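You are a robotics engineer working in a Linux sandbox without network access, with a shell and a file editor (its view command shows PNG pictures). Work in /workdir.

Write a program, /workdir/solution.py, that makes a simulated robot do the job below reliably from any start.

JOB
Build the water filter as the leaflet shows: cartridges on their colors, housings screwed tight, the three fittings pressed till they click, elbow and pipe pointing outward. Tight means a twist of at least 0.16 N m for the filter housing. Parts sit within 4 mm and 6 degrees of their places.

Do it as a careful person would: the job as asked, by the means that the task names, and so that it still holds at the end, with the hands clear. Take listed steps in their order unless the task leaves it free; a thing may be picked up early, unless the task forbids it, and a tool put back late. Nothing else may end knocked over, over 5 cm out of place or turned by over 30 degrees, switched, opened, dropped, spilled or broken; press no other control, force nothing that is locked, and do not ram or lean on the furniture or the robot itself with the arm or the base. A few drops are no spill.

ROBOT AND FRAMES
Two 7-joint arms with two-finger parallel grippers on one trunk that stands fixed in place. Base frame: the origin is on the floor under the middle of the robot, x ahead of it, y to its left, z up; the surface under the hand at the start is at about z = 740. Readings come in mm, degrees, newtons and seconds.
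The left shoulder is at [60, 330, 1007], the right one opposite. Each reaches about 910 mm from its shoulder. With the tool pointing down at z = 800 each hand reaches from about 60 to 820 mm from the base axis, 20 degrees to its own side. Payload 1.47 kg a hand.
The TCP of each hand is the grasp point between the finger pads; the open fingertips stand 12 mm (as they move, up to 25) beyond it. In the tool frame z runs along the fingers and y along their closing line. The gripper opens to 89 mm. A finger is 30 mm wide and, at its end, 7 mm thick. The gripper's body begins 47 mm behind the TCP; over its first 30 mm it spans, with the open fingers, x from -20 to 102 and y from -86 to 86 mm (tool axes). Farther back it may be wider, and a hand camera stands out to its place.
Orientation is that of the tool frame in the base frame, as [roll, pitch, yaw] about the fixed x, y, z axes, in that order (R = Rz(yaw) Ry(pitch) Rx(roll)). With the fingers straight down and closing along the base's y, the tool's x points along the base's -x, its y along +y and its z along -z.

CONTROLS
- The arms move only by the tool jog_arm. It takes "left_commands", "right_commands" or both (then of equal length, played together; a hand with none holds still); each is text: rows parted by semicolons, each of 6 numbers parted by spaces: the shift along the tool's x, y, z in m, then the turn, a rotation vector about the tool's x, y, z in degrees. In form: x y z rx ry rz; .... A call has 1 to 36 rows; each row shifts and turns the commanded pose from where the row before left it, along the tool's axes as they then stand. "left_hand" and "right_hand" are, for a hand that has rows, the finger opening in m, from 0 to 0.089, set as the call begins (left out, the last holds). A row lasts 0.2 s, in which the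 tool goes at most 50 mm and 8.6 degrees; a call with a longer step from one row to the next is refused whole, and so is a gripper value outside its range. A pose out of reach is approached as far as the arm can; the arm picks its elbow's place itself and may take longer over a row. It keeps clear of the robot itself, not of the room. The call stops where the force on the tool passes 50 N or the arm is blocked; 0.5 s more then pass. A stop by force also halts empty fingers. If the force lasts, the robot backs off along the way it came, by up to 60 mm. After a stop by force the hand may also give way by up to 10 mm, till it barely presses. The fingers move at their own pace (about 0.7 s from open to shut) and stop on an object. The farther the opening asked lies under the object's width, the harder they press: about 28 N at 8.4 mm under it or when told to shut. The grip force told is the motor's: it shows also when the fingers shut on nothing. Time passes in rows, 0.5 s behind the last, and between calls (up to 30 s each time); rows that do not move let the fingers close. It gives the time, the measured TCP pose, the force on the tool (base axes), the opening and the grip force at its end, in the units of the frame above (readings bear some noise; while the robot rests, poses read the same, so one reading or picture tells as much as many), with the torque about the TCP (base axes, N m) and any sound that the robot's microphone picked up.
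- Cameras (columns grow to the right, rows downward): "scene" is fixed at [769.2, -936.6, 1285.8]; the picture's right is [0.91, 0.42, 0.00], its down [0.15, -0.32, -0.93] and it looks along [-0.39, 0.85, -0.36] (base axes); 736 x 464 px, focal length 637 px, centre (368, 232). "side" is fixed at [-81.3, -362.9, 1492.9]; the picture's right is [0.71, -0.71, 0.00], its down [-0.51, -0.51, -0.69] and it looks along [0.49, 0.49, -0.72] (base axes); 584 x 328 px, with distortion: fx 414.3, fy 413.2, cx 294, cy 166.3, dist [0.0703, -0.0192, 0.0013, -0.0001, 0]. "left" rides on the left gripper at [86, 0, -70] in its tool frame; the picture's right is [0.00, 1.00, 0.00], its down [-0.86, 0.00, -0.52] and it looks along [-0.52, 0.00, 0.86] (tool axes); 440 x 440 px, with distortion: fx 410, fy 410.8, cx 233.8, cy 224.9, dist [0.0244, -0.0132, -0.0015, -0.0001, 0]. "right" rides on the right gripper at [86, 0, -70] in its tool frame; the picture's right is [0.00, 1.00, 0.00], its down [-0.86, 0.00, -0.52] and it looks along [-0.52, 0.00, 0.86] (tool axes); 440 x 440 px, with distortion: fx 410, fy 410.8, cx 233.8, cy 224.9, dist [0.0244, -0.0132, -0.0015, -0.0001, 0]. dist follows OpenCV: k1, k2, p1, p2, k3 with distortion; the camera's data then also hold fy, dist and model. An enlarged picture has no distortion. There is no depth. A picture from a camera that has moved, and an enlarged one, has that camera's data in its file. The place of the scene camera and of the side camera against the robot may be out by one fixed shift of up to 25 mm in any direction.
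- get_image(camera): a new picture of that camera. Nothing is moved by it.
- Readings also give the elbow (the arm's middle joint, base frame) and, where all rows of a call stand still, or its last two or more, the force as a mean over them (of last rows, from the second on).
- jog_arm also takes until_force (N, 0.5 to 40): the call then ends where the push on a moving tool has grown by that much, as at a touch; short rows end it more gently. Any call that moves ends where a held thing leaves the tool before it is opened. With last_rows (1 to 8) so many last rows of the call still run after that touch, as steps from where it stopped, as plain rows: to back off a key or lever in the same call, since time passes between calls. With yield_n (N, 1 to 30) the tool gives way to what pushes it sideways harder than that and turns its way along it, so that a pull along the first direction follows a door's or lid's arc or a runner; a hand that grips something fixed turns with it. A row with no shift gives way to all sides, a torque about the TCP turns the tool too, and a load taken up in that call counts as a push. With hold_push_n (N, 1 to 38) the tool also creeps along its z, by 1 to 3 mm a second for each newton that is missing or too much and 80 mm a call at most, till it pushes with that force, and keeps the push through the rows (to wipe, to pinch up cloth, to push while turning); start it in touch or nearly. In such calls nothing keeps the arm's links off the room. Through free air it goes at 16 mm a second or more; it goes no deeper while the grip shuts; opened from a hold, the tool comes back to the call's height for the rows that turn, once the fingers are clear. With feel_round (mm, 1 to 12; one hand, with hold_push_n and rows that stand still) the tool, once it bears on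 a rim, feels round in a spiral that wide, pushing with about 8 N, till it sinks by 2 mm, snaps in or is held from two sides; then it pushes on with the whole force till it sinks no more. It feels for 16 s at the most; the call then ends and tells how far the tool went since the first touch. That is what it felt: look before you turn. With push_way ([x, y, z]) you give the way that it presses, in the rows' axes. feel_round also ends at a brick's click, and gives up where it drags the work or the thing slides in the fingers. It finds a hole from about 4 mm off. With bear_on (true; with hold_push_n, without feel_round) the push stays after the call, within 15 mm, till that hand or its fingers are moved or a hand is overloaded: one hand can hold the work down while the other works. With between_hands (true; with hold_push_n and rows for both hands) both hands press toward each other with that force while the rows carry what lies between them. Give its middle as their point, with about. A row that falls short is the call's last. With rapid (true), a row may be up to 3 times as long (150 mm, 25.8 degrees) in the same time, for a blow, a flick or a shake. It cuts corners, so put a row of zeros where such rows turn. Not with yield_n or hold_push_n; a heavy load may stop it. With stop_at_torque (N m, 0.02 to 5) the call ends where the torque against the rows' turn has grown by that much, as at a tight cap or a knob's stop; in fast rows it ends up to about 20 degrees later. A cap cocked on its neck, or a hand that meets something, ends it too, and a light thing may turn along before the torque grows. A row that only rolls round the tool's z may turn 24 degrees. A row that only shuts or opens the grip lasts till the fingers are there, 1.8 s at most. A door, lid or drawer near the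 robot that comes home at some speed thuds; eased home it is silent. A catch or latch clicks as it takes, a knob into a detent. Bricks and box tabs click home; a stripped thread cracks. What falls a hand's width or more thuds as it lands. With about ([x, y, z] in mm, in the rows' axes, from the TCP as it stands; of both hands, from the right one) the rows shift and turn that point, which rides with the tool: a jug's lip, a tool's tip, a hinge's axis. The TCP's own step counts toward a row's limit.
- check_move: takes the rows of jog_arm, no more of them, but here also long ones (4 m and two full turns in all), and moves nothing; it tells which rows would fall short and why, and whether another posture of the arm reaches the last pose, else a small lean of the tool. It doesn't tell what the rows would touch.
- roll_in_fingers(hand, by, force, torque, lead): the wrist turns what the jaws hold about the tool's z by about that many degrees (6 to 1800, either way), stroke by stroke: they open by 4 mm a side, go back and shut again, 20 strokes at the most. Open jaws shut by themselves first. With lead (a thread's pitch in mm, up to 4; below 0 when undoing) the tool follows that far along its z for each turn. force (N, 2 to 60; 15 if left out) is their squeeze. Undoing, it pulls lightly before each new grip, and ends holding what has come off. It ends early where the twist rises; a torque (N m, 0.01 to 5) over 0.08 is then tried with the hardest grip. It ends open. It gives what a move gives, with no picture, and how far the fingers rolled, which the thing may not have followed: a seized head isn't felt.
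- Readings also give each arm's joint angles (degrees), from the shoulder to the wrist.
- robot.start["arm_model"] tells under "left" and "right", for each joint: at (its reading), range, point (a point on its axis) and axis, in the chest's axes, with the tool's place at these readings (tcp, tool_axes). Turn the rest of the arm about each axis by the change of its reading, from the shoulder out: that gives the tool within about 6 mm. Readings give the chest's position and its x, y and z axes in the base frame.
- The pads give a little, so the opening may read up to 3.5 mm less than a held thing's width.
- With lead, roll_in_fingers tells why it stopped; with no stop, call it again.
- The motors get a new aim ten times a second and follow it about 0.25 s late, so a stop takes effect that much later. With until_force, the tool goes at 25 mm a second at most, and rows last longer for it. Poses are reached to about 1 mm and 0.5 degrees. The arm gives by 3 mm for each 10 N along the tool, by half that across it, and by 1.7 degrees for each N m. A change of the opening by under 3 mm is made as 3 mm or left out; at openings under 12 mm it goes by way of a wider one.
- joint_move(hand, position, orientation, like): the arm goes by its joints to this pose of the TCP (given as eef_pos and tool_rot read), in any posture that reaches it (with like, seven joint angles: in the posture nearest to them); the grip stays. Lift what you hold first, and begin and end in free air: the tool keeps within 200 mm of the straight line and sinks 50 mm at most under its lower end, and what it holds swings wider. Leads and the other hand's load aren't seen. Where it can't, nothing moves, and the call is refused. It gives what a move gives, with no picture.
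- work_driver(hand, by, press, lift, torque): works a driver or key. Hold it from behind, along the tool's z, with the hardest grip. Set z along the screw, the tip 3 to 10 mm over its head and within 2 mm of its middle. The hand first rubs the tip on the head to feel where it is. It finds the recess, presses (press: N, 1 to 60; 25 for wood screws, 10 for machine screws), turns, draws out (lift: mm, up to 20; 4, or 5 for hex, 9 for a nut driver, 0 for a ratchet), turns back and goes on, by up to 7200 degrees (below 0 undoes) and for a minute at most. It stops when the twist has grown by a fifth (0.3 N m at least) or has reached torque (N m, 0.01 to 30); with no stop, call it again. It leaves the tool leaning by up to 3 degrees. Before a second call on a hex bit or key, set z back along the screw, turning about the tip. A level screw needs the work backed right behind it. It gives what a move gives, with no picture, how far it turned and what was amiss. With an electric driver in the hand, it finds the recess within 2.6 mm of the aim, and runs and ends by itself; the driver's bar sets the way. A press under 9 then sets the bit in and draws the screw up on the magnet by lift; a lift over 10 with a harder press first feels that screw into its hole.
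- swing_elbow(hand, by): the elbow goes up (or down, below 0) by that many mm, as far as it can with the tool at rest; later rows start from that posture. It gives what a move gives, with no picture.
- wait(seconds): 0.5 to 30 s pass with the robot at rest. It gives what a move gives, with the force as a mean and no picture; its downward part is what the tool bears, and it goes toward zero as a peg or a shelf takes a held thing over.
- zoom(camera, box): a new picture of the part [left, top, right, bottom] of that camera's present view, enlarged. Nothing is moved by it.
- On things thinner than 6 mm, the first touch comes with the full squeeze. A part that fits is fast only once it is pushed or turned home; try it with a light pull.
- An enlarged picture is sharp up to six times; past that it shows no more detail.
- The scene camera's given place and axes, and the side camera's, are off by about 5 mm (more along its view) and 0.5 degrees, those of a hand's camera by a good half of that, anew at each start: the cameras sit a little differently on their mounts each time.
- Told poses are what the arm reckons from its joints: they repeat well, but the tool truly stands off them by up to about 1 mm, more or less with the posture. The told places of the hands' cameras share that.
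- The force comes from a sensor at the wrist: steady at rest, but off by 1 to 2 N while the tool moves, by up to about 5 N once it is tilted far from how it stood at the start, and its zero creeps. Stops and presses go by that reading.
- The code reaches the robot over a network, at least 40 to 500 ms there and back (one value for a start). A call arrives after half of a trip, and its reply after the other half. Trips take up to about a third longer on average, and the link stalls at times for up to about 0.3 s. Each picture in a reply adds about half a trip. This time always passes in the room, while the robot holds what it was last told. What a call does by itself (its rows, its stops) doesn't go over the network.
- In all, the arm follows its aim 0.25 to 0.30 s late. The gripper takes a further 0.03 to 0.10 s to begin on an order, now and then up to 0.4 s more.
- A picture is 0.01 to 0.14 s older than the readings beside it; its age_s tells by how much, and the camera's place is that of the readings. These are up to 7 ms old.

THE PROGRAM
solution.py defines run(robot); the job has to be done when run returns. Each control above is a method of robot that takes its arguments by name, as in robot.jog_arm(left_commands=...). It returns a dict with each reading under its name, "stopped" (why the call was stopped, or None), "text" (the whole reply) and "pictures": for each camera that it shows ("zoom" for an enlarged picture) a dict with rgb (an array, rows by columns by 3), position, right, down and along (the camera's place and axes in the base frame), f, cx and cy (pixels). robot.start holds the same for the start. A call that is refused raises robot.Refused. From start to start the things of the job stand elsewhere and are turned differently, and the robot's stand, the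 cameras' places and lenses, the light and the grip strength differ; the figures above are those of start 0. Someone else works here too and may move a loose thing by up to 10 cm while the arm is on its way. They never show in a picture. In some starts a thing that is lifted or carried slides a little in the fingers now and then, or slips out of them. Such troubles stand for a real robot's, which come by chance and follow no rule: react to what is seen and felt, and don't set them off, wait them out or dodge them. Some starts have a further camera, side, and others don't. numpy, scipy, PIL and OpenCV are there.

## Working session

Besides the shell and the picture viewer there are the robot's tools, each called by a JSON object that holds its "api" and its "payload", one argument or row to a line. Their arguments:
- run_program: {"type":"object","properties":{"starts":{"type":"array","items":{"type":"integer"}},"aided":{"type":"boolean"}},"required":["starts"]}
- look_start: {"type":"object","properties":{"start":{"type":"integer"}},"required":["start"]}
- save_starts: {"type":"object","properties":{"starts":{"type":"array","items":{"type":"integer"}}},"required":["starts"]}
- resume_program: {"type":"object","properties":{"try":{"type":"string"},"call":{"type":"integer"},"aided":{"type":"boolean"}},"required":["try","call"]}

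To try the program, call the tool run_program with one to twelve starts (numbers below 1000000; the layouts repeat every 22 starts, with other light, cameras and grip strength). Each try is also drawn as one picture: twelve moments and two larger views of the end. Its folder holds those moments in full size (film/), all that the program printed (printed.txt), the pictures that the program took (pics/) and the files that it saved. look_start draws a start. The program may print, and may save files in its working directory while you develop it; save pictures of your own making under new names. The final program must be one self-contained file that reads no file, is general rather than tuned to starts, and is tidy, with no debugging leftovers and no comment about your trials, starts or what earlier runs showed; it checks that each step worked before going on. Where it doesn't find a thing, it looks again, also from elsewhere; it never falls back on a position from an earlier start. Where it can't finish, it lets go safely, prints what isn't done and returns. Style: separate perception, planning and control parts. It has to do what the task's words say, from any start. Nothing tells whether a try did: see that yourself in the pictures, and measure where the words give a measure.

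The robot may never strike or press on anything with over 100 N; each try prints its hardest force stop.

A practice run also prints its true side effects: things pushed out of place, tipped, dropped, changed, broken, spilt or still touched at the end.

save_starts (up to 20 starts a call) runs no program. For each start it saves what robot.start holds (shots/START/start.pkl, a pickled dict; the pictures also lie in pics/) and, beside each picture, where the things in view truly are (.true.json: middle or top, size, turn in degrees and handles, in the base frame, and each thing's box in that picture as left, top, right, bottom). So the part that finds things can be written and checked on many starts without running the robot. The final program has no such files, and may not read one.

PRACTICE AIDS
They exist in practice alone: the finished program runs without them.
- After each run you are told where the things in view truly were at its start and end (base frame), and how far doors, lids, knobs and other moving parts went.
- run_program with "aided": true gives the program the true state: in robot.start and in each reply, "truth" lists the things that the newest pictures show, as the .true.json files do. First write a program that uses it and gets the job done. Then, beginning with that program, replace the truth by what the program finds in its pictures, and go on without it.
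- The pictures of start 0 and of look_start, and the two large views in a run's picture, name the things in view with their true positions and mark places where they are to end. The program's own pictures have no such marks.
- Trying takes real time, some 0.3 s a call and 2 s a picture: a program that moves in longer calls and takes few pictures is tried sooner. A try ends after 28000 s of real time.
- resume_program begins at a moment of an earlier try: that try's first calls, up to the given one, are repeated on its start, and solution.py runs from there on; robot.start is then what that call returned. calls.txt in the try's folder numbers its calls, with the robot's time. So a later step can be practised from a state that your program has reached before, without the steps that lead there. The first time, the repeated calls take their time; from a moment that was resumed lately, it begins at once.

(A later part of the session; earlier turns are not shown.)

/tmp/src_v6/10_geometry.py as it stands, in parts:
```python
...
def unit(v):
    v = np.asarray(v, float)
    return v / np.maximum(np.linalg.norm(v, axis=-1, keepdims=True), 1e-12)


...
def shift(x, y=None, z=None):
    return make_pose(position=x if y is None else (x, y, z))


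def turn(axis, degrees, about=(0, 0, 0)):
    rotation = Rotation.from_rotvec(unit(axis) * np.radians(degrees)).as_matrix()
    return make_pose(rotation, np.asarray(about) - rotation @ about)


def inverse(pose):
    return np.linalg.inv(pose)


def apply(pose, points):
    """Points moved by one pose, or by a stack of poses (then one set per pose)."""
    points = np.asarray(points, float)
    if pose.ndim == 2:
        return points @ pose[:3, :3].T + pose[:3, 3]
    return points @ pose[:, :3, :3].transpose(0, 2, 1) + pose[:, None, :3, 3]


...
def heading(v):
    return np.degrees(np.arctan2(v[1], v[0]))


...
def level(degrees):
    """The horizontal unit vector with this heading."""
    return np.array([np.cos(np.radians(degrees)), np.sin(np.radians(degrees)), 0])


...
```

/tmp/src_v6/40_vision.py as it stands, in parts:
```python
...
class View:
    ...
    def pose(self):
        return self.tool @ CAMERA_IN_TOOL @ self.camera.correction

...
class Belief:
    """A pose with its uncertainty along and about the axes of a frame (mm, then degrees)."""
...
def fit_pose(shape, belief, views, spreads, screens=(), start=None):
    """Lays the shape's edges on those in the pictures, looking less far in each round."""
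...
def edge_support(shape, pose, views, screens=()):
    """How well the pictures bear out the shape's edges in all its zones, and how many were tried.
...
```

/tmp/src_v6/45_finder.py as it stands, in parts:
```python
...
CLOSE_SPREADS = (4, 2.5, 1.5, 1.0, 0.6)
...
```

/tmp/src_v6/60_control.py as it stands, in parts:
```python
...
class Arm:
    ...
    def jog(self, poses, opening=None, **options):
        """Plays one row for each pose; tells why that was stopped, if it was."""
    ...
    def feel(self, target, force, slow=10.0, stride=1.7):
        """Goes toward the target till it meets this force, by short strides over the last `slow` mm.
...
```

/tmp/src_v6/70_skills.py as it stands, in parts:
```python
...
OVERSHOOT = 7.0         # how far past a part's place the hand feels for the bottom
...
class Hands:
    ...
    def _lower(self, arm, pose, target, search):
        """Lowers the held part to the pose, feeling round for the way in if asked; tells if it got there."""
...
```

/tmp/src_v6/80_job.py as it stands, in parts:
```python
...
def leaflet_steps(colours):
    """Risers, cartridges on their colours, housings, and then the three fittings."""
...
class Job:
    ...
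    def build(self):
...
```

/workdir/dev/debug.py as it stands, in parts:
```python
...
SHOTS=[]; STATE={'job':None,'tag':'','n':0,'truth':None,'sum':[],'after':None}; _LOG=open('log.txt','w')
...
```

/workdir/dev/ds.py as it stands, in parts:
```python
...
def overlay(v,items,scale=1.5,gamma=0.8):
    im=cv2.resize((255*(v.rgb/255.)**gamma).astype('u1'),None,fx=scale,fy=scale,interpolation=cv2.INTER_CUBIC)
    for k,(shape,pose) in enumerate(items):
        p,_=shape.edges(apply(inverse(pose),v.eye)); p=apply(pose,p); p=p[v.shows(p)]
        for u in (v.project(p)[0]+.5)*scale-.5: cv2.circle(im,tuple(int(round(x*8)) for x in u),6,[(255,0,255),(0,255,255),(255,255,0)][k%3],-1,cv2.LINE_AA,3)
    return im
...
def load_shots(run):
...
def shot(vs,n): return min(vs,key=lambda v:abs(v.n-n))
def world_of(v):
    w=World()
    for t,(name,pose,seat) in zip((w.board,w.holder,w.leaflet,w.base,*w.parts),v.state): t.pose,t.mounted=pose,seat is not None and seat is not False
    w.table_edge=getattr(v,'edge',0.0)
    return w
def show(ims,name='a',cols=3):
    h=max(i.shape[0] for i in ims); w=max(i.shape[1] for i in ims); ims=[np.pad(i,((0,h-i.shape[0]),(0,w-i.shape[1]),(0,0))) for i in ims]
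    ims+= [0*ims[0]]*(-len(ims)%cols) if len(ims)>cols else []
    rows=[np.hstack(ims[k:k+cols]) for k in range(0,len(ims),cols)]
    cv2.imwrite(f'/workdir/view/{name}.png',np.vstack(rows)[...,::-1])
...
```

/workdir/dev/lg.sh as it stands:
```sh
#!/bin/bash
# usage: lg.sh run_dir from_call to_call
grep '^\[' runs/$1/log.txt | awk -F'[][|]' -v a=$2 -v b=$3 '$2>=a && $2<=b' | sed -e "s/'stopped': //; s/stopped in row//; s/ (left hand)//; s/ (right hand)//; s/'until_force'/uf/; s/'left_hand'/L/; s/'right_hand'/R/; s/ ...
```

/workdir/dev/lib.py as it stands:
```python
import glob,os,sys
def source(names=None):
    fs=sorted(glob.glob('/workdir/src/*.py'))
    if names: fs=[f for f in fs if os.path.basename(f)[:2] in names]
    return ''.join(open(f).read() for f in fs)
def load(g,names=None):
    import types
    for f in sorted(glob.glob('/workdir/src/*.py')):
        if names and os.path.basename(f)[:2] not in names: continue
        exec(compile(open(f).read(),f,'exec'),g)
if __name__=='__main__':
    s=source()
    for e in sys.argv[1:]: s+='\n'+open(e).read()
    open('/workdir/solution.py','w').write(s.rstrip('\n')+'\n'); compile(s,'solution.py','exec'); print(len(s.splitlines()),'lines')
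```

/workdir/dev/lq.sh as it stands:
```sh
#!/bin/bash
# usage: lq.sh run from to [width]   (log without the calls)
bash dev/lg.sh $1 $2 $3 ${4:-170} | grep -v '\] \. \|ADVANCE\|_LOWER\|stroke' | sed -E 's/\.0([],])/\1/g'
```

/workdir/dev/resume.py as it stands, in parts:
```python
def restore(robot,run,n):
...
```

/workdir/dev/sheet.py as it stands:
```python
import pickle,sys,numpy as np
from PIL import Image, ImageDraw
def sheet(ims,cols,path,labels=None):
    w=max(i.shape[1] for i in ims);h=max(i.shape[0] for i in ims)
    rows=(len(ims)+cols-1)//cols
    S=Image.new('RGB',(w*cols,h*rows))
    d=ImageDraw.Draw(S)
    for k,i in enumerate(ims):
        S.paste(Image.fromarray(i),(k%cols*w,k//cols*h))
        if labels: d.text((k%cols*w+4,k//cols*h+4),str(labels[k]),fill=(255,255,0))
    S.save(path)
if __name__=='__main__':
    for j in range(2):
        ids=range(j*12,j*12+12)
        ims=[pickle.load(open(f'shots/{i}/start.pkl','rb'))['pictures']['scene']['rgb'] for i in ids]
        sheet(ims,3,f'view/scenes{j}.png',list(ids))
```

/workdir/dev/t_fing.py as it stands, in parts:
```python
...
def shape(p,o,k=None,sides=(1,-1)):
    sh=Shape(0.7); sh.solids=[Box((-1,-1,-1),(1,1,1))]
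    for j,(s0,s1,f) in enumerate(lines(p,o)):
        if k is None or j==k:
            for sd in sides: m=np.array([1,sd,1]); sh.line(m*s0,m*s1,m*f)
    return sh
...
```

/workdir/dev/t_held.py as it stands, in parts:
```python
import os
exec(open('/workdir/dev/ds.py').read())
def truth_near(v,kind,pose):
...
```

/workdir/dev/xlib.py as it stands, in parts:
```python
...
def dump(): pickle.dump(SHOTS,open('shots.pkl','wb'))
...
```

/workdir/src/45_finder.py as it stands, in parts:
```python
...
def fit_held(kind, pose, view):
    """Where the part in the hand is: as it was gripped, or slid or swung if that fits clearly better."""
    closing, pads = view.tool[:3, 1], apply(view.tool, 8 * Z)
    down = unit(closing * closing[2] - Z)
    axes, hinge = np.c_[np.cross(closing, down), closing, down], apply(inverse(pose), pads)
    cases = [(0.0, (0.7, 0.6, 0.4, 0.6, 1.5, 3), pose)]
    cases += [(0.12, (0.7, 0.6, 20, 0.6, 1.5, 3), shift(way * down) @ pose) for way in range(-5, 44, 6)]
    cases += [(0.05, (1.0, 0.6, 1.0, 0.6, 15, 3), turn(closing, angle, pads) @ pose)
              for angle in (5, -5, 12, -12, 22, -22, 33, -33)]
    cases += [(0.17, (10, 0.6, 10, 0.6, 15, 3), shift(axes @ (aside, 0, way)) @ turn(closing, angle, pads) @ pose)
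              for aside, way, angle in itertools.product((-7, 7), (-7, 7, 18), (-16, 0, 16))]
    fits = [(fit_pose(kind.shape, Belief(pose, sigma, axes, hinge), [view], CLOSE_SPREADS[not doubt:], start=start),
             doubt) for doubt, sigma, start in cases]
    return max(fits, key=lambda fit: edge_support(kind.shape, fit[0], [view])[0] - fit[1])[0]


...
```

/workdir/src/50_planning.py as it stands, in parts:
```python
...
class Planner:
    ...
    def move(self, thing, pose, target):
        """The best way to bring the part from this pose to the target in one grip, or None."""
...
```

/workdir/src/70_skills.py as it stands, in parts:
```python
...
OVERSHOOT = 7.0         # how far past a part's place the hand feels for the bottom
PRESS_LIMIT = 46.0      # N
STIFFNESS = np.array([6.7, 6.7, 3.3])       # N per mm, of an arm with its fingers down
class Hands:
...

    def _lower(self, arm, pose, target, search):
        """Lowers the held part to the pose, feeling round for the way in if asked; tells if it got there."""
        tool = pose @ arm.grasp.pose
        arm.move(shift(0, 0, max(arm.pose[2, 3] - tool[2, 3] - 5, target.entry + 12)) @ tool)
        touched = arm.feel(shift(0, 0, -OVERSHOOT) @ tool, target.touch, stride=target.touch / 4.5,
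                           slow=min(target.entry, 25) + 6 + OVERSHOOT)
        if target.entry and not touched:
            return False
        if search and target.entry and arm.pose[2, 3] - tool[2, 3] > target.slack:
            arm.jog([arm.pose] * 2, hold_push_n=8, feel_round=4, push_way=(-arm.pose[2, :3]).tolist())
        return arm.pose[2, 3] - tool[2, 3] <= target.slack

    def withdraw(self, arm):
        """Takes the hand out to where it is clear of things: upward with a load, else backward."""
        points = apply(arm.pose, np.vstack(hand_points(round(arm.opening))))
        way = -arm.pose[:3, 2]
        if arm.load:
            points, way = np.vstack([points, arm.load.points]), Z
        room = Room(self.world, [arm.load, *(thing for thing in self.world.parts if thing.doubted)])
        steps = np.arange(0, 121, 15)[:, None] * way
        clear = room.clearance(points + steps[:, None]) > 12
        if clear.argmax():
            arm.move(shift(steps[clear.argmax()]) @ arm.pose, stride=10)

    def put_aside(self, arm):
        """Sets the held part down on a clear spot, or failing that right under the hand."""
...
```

```bash
cd /workdir && python3 - <<'E'
import sys; sys.path.insert(0,'/workdir/dev'); from ed import *
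cut('70','    def _lower(self, arm, pose, target, search):','    def withdraw','''    def _lower(self, arm, pose, target, search):
        """Lowers the held part to the pose and tells if it got there.

        If asked to search, it tries places around while the part stands on top, and feels round in the mouth.
        """
        tool = pose @ arm.grasp.pose
        around = [PECK * level(heading(tool[:3, 1]) + angle) for angle in (90, -90, 0, 180)]
        height = max(arm.pose[2, 3] - tool[2, 3] - 5, target.entry + 12)
        for aside in (0, *around, 0):
            arm.move(shift(aside + height * Z) @ tool)
            touched = arm.feel(shift(aside - OVERSHOOT * Z) @ tool, target.touch, stride=target.touch / 4.5,
                               slow=min(target.entry, 25) + 6 + OVERSHOOT)
            lack = arm.pose[2, 3] - tool[2, 3]
            if target.entry and not touched:
                return False
            if not (search and target.entry) or lack <= target.slack:
                return lack <= target.slack
            if abs(lack - target.entry) > 1.8:
                break
            height = lack + 4
            arm.move(shift(0, 0, 4) @ arm.pose)
        arm.jog([arm.pose] * 2, hold_push_n=8, feel_round=4, push_way=(-arm.pose[2, :3]).tolist())
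        return arm.pose[2, 3] - tool[2, 3] <= target.slack

''')
sub('70','PRESS_LIMIT = 46.0','PECK = 2.5              # how far to the side a part is tried that stands on top of its pin\nPRESS_LIMIT = 46.0')
sub('45','''    fits = [(fit_pose(kind.shape, Belief(pose, sigma, axes, hinge)''','''    cases += [(0.08, (1.0, 0.6, 3, 1.5, 4, 25), pose @ turn(Z, angle))
              for angle in (12, -12, 30, -30) if not kind.round]
    fits = [(fit_pose(kind.shape, Belief(pose, sigma, axes, hinge)''')
sub('45','or slid or swung if that fits clearly better','or slid, swung or rolled if that fits clearly better')
E
cat dev/resume.py; ls dev; cat dev/t_held.py; grep -n "def shift" -A8 src/10_geometry.py
```

```text
def restore(robot,run,n):
    "the job as it stood at the picture nearest to call n of that run"
    job=STATE['job']=Job(robot); S=_pickle.load(open(f'/workdir/runs/{run}/shots.pkl','rb')); d=min(S,key=lambda d:abs(d['n']-n)); w=job.world
    for t,(name,pose,m) in zip((w.board,w.holder,w.leaflet,w.base,*w.parts),d['world']): t.pose,t.mounted=pose,m
    for arm in job.rig.arms:
        e=[e for e in S if e['hand']==arm.hand][-1]; arm.camera.correction,arm.camera.grey=e['correction'],e['grey']
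        if e['correction'][:3,3].any()==0:
            vs=[View(dict(rgb=cv2.imdecode(e['rgb'],1),f=e['focal'],cx=e['centre'][0]+.5,cy=e['centre'][1]+.5),arm.camera,e['tool'],e['opening']) for e in S if e['hand']==arm.hand and e['n']<27]
            calibrate(arm.camera,vs)
    vs=[View(dict(rgb=cv2.imdecode(e['rgb'],1),f=e['focal'],cx=e['centre'][0]+.5,cy=e['centre'][1]+.5),job.rig.arms[e['hand']=='right'].camera,e['tool'],e['opening']) for e in S[:8]]
    w.table_edge=find_table_edge(w.board.pose,vs)
    return job
debug.py
ds.py
ed.py
grip_view.py
lg.sh
lib.py
lq.sh
meas.py
mini.py
mounts.pkl
resume.py
sheet.py
t.py
t2.py
t_base.py
t_cal.py
t_det.py
t_det2.py
t_edge.py
t_fing.py
t_gain.py
t_head.py
t_held.py
t_kin.py
t_none.py
t_plan.py
t_rival.py
t_route.py
t_track.py
world_22.pkl
world_23.pkl
world_24.pkl
world_25.pkl
world_3.pkl
world_4.pkl
world_44.pkl
world_45.pkl
world_47.pkl
world_48.pkl
world_49.pkl
world_5.pkl
world_50.pkl
world_52.pkl
world_53.pkl
world_54.pkl
world_56.pkl
world_57.pkl
world_58.pkl
world_6.pkl
world_66.pkl
world_67.pkl
world_68.pkl
world_73.pkl
world_74.pkl
world_75.pkl
world_76.pkl
world_77.pkl
world_78.pkl
world_79.pkl
world_80.pkl
world_81.pkl
x_chk.py
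x_dims.py
x_jm.py
x_phys.py
x_screw.py
x_survey.py
x_twist.py
xlib.py
import os
exec(open('/workdir/dev/ds.py').read())
def truth_near(v,kind,pose):
    tr=[t for t in v.truth or [] if all(w in t['name'] for w in kind.name.split())]
    m=apply(pose,kind.shape.middle); return min(tr,key=lambda t:np.linalg.norm(m-t['centre'])) if tr else None
def one(run):
    out=''
    for v in load_shots(run):
        if v.load is None: continue
        w=world_of(v); th=w.parts[v.load]; kind=th.kind; t=truth_near(v,kind,th.pose)
        if len(sys.argv)>2 and sys.argv[2] not in kind.name: continue
        p=fit_held(kind,th.pose,v); T=inverse(v.tool); d=difference(T@p,T@th.pose,kind.shape.middle); R=v.tool[:3,:3].T
        e=lambda q:R@(apply(q,kind.shape.middle)-t['centre']) if t else None
        out+=f"{run[-2:]}:{v.n} {kind.name[:5]} s{edge_support(kind.shape,th.pose,[v])[0]:.2f}>{edge_support(kind.shape,p,[v])[0]:.2f} d{d[:3]} r{np.degrees(d[3:])} err {e(th.pose)}>{e(p)} tilt {angle_between(p[:3,2],Z):.0f}/{t and t['tilt']}\n"
    return out
if __name__=='__main__':
    for o in pmap(one,[os.path.basename(r) for r in sorted(glob.glob('/workdir/runs/'+sys.argv[1]))]): print(o,end='')
22:def shift(x, y=None, z=None):
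23-    return make_pose(position=x if y is None else (x, y, z))
24-
25-
26-def turn(axis, degrees, about=(0, 0, 0)):
27-    rotation = Rotation.from_rotvec(unit(axis) * np.radians(degrees)).as_matrix()
28-    return make_pose(rotation, np.asarray(about) - rotation @ about)
29-
30-
```

```bash
cd /workdir && bash dev/lq.sh 020_start85 548 561 200; cat > dev/x_last.py <<'E'
def run(robot):
    job=restore(robot,RUN,CALL); job.steps=leaflet_steps(('white','black','orange'))[FROM:]
    job.planner.active=next((a for a in job.rig.arms if np.abs(a.joints-a.parking).max()>.15),None)
    job.prepare=lambda:True
    try: job.build()
    except Exception: print(_tb.format_exc()[-1200:])
    finally:
        _pickle.dump(SHOTS,open('shots.pkl','wb')); print(' '.join(STATE['sum']))
E
echo "RUN,CALL,FROM='020_start85',555,11" > dev/x_arg.py; python3 dev/lib.py dev/debug.py dev/resume.py dev/x_arg.py dev/x_last.py
```

```text
[555|1225] mounted elbow 0.69 [400.5 144.1 801.8] d[0.3 0. -0.2] r[-0.2 -0.1 -1.3] head81.1 true[401, 144, 801] tilt0 yaw-101.0
[555|1225] CARRY pipe ~ cost 5.4
[555|1225] APPROACH right tilt52 w10 h83 play7.0 c2.0 at[266.7 -235.2 783. ] z[-0.34, 0.33, -0.88] q[12 -9 -4 163 29 49 28]
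[560|1237] track pipe 0.66 [273.4 -207.2 754.3] d[-0.5 1.5 0.1] r[-0.3 0.1 -0. ] true[274, -207, 754] tilt80 yaw45.0
2738 lines
```

{"api": "resume_program", "payload": {
  "try": "020_start85",
  "call": 555,
  "aided": true
}}

```text
start 85: the program ran to its end; ended at 1374 s after 76 calls; force stops 0; side effects: none; picture: runs/022_start85/film.png
truly, at the start (base frame, mm): water filter base middle [426.0, 11.0, 774.0], turned -100.0 degrees; riser tube middle [535.0, -195.0, 786.0], turned -92.0 degrees; white sediment cartridge middle [567.0, -82.0, 792.0], turned 169.0 degrees; riser tube middle [465.0, -193.0, 786.0], turned -92.0 degrees; black carbon cartridge middle [448.0, 217.0, 792.0], turned -44.0 degrees; riser tube middle [395.0, -192.0, 786.0], turned -92.0 degrees; orange mineral cartridge middle [561.0, 20.0, 792.0], turned -97.0 degrees; filter housing middle [553.0, 324.0, 780.0], turned -125.0 degrees; filter housing middle [330.0, 244.0, 780.0], turned 169.0 degrees; filter housing middle [538.0, -338.0, 780.0], turned -150.0 degrees; inlet elbow middle [530.0, 403.0, 762.0], turned 43.0 degrees; red flow knob middle [278.0, -83.0, 764.0], turned -52.0 degrees; outlet pipe middle [275.0, -207.0, 754.0], turned 45.0 degrees; green kit board middle [431.0, 13.0, 757.0], turned -92.0 degrees; water filter leaflet middle [768.0, 4.0, 873.0], turned -93.0 degrees
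truly, at the end (base frame, mm): water filter base middle [426.0, 11.0, 774.0], turned -100.0 degrees; riser tube middle [436.0, -81.0, 802.0], turned -157.0 degrees; white sediment cartridge middle [467.0, 93.0, 824.0], turned 140.0 degrees; riser tube middle [467.0, 93.0, 802.0], turned -132.0 degrees; black carbon cartridge middle [451.0, 6.0, 824.0], turned -55.0 degrees; riser tube middle [451.0, 6.0, 802.0], turned -111.0 degrees; orange mineral cartridge middle [437.0, -81.0, 824.0], turned -117.0 degrees; filter housing middle [451.0, 7.0, 839.0], turned 112.0 degrees; filter housing middle [466.0, 93.0, 839.0], turned 16.0 degrees; filter housing middle [436.0, -80.0, 839.0], turned -93.0 degrees; inlet elbow middle [401.0, 144.0, 801.0], turned -101.0 degrees; red flow knob middle [379.0, 19.0, 796.0], turned 22.0 degrees; outlet pipe middle [355.0, -119.0, 850.0], turned -100.0 degrees
The water filter is built.
pip~R52 miss12 ALI PRE snap
```

```bash
cd /workdir && bash dev/lg.sh 022_start85 14 42 200 | grep -v 'track base'; timeout 500 python3 dev/t_held.py '020_start8[45]' pipe
```

```text
[14|1260] . jog_ {uf: 4} [337.7 -87.5 908.3] F [-0.5 0.3 0.7] M [0.02, 0.13, -0.05] o 10.0 {}
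[16|1262] held pipe 0.71 [371.5 -73.7 891.2] in tool d[0.9 -0.1 0. ] r[0.3 1.3 0.2] true[371.0, -73.0, 891.0] tilt0 yaw65.0
[16|1262] _LOWER 
[17|1264] . jog_ {} [336. -86.9 903.4] F [-0.5 0.3 0.8] M [0.03, 0.14, -0.05] o 10.0 {}
[19|1267] . jog_ {uf: 3.5} [335.3 -86.3 894.8] F [-0.5 0.4 0.7] M [0.01, 0.12, -0.05] o 10.0 {}
[20|1271] . jog_ {uf: 3.5} [335.7 -85.6 880.2] F [-0.2 0.5 2. ] M [0.01, 0.13, -0.07] o 10.0 {" 13: TOUCH on the row's line, as far along as the tool got"}
[21|1272] lowered False missing 12.4
[22|1274] . jog_ {} [335.6 -86.2 908.6] F [-0.6 0.5 0.6] M [-0.01, 0.09, -0.07] o 10.0 {}
[24|1275] held pipe 0.72 [369.1 -72.3 890.9] in tool d[0.2 0.1 -0.1] r[-0.1 0.1 0.3] true[369.0, -72.0, 891.0] tilt2 yaw65.0
[24|1275] _LOWER 
[25|1278] . jog_ {} [336. -86.5 903.2] F [-0.7 0.3 0.8] M [0.03, 0.12, -0.04] o 10.0 {}
[27|1281] . jog_ {uf: 3.5} [335.6 -86.2 895.5] F [-0.6 0.5 1. ] M [0.02, 0.14, -0.06] o 10.0 {}
[28|1285] . jog_ {uf: 3.5} [336.1 -86.5 880.5] F [-1. 0.5 2.2] M [0.01, 0.11, -0.06] o 10.0 {" 15: TOUCH on the row's line, as far along as the tool got"}
[30|1287] . jog_ {} [336.2 -86.9 884.4] F [-0.6 0.5 0.5] M [-0.01, 0.08, -0.08] o 10.0 {}
[31|1288] . jog_ {} [337.3 -86.7 884.5] F [-0.5 0.6 0.6] M [-0.01, 0.11, -0.08] o 10.0 {}
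[33|1296] . jog_ {uf: 3.5} [337.2 -86.3 868.8] F [-1. 0.7 1.7] M [0.01, 0.05, -0.04] o 10.0 {" 25: TOUCH on the row's line, as far along as the tool got"}
[34|1297] lowered True missing 1.0
[35|1298] . jog_ {R: 0.024} [337.6 -86.8 869.3] F [-0.5 0.6 1.3] M [0.0, 0.1, -0.08] o 24.0 {}
[36|1301] . jog_ {} [293.8 -71.5 906.6] F [-0.7 0.6 1.1] M [-0.01, 0.07, -0.07] o 24.0 {}
[38|1302] mounted pipe 0.59 [369.6 -71.8 850.2] d[0.1 0.9 0.2] r[0.3 0.4 1.2] head66.3 true[370.0, -71.0, 851.0] tilt0 yaw65.0
[38|1302] ADVANCE pipe
[38|1302] ALIGN pipe
[38|1302] APPROACH right tilt0 w10 h119 play7.0 c0.0 at[360.4 -94.3 904. ] z[-0.01, 0.0, -1.0] q[38 -12 0 141 1 51 151]
[42|1309] mounted pipe 0.50 [369.8 -72.1 850.2] d[0.2 -0.3 0. ] r[-0.3 -0.4 -0.9] head65.4 true[370.0, -71.0, 851.0] tilt0 yaw65.0
84:614 pipe s0.49>0.75 d[2.2 0.7 2.5] r[-2.7  1.8  1.9] err [-1.3  0.9 -2.6]>[ 0.9  1.6 -0.1] tilt 2/1
84:622 pipe s0.72>0.74 d[ 0.2 -0.   0.2] r[-0.1  0.   0.1] err [ 0.1  1.8 -0.3]>[ 0.3  1.8 -0.1] tilt 0/2
85:571 pipe s0.69>0.71 d[ 1.  -0.1  0.3] r[0.2 1.2 0.3] err [-1.   0.6  0.2]>[-0.   0.6  0.5] tilt 1/0
85:579 pipe s0.69>0.69 d[1.1 0.2 0.5] r[-0.4  1.3  0.6] err [0.1 0.3 0.9]>[1.2 0.6 1.4] tilt 1/1
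85:588 pipe s0.54>0.59 d[1.1 1.  0.9] r[-1.8  1.3  0.9] err [3.5 0.9 8.7]>[4.6 1.9 9.6] tilt 2/2
85:601 pipe s0.43>0.68 d[4.2 0.5 0.8] r[-0.2  6.4 -0.1] err [ 6.7  0.1 15.3]>[11.   0.6 16.1] tilt 88/96
85:650 pipe s0.63>0.76 d[-0.6 -0.3  0.1] r[ 0.6 -0.9  0.4] err [-0.9 -1.   2.2]>[-1.4 -1.3  2.2] tilt 1/0
```

```bash
cd /workdir && cat > dev/t.py <<'E'
exec(open('/workdir/dev/ds.py').read())
vs=load_shots('020_start85'); v=shot(vs,588); w=world_of(v); th=w.parts[v.load]; kind=th.kind; pose=th.pose
closing, pads = v.tool[:3, 1], apply(v.tool, 8 * Z); down = unit(closing * closing[2] - Z)
axes, hinge = np.c_[np.cross(closing, down), closing, down], apply(inverse(pose), pads)
ims=[overlay(v,[(kind.shape,pose)],1.3)]
for a in (0,8,12,16,22,30):
    st=pose@turn(Z,a); p=fit_pose(kind.shape,Belief(pose,(1.0, 0.6, 3, 1.5, 4, 25),axes,hinge),[v],CLOSE_SPREADS,start=st)
    print(a,round(edge_support(kind.shape,st,[v])[0],2),round(edge_support(kind.shape,p,[v])[0],2),apply(p,kind.shape.middle),heading(p[:3,0]).round())
    if a==16: ims.append(overlay(v,[(kind.shape,p)],1.3))
show(ims)
E
python3 dev/t.py
```

```text
0 0.54 0.6 [371.2 -76.6 886. ] 61.0
8 0.55 0.6 [370.3 -75.8 886.8] 64.0
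12 0.57 0.5 [368.3 -73.8 885.4] 68.0
16 0.65 0.46 [368.3 -73.9 885.5] 68.0
22 0.55 0.52 [368.  -73.6 885. ] 69.0
30 0.53 0.58 [366.5 -72.  884.5] 73.0
```

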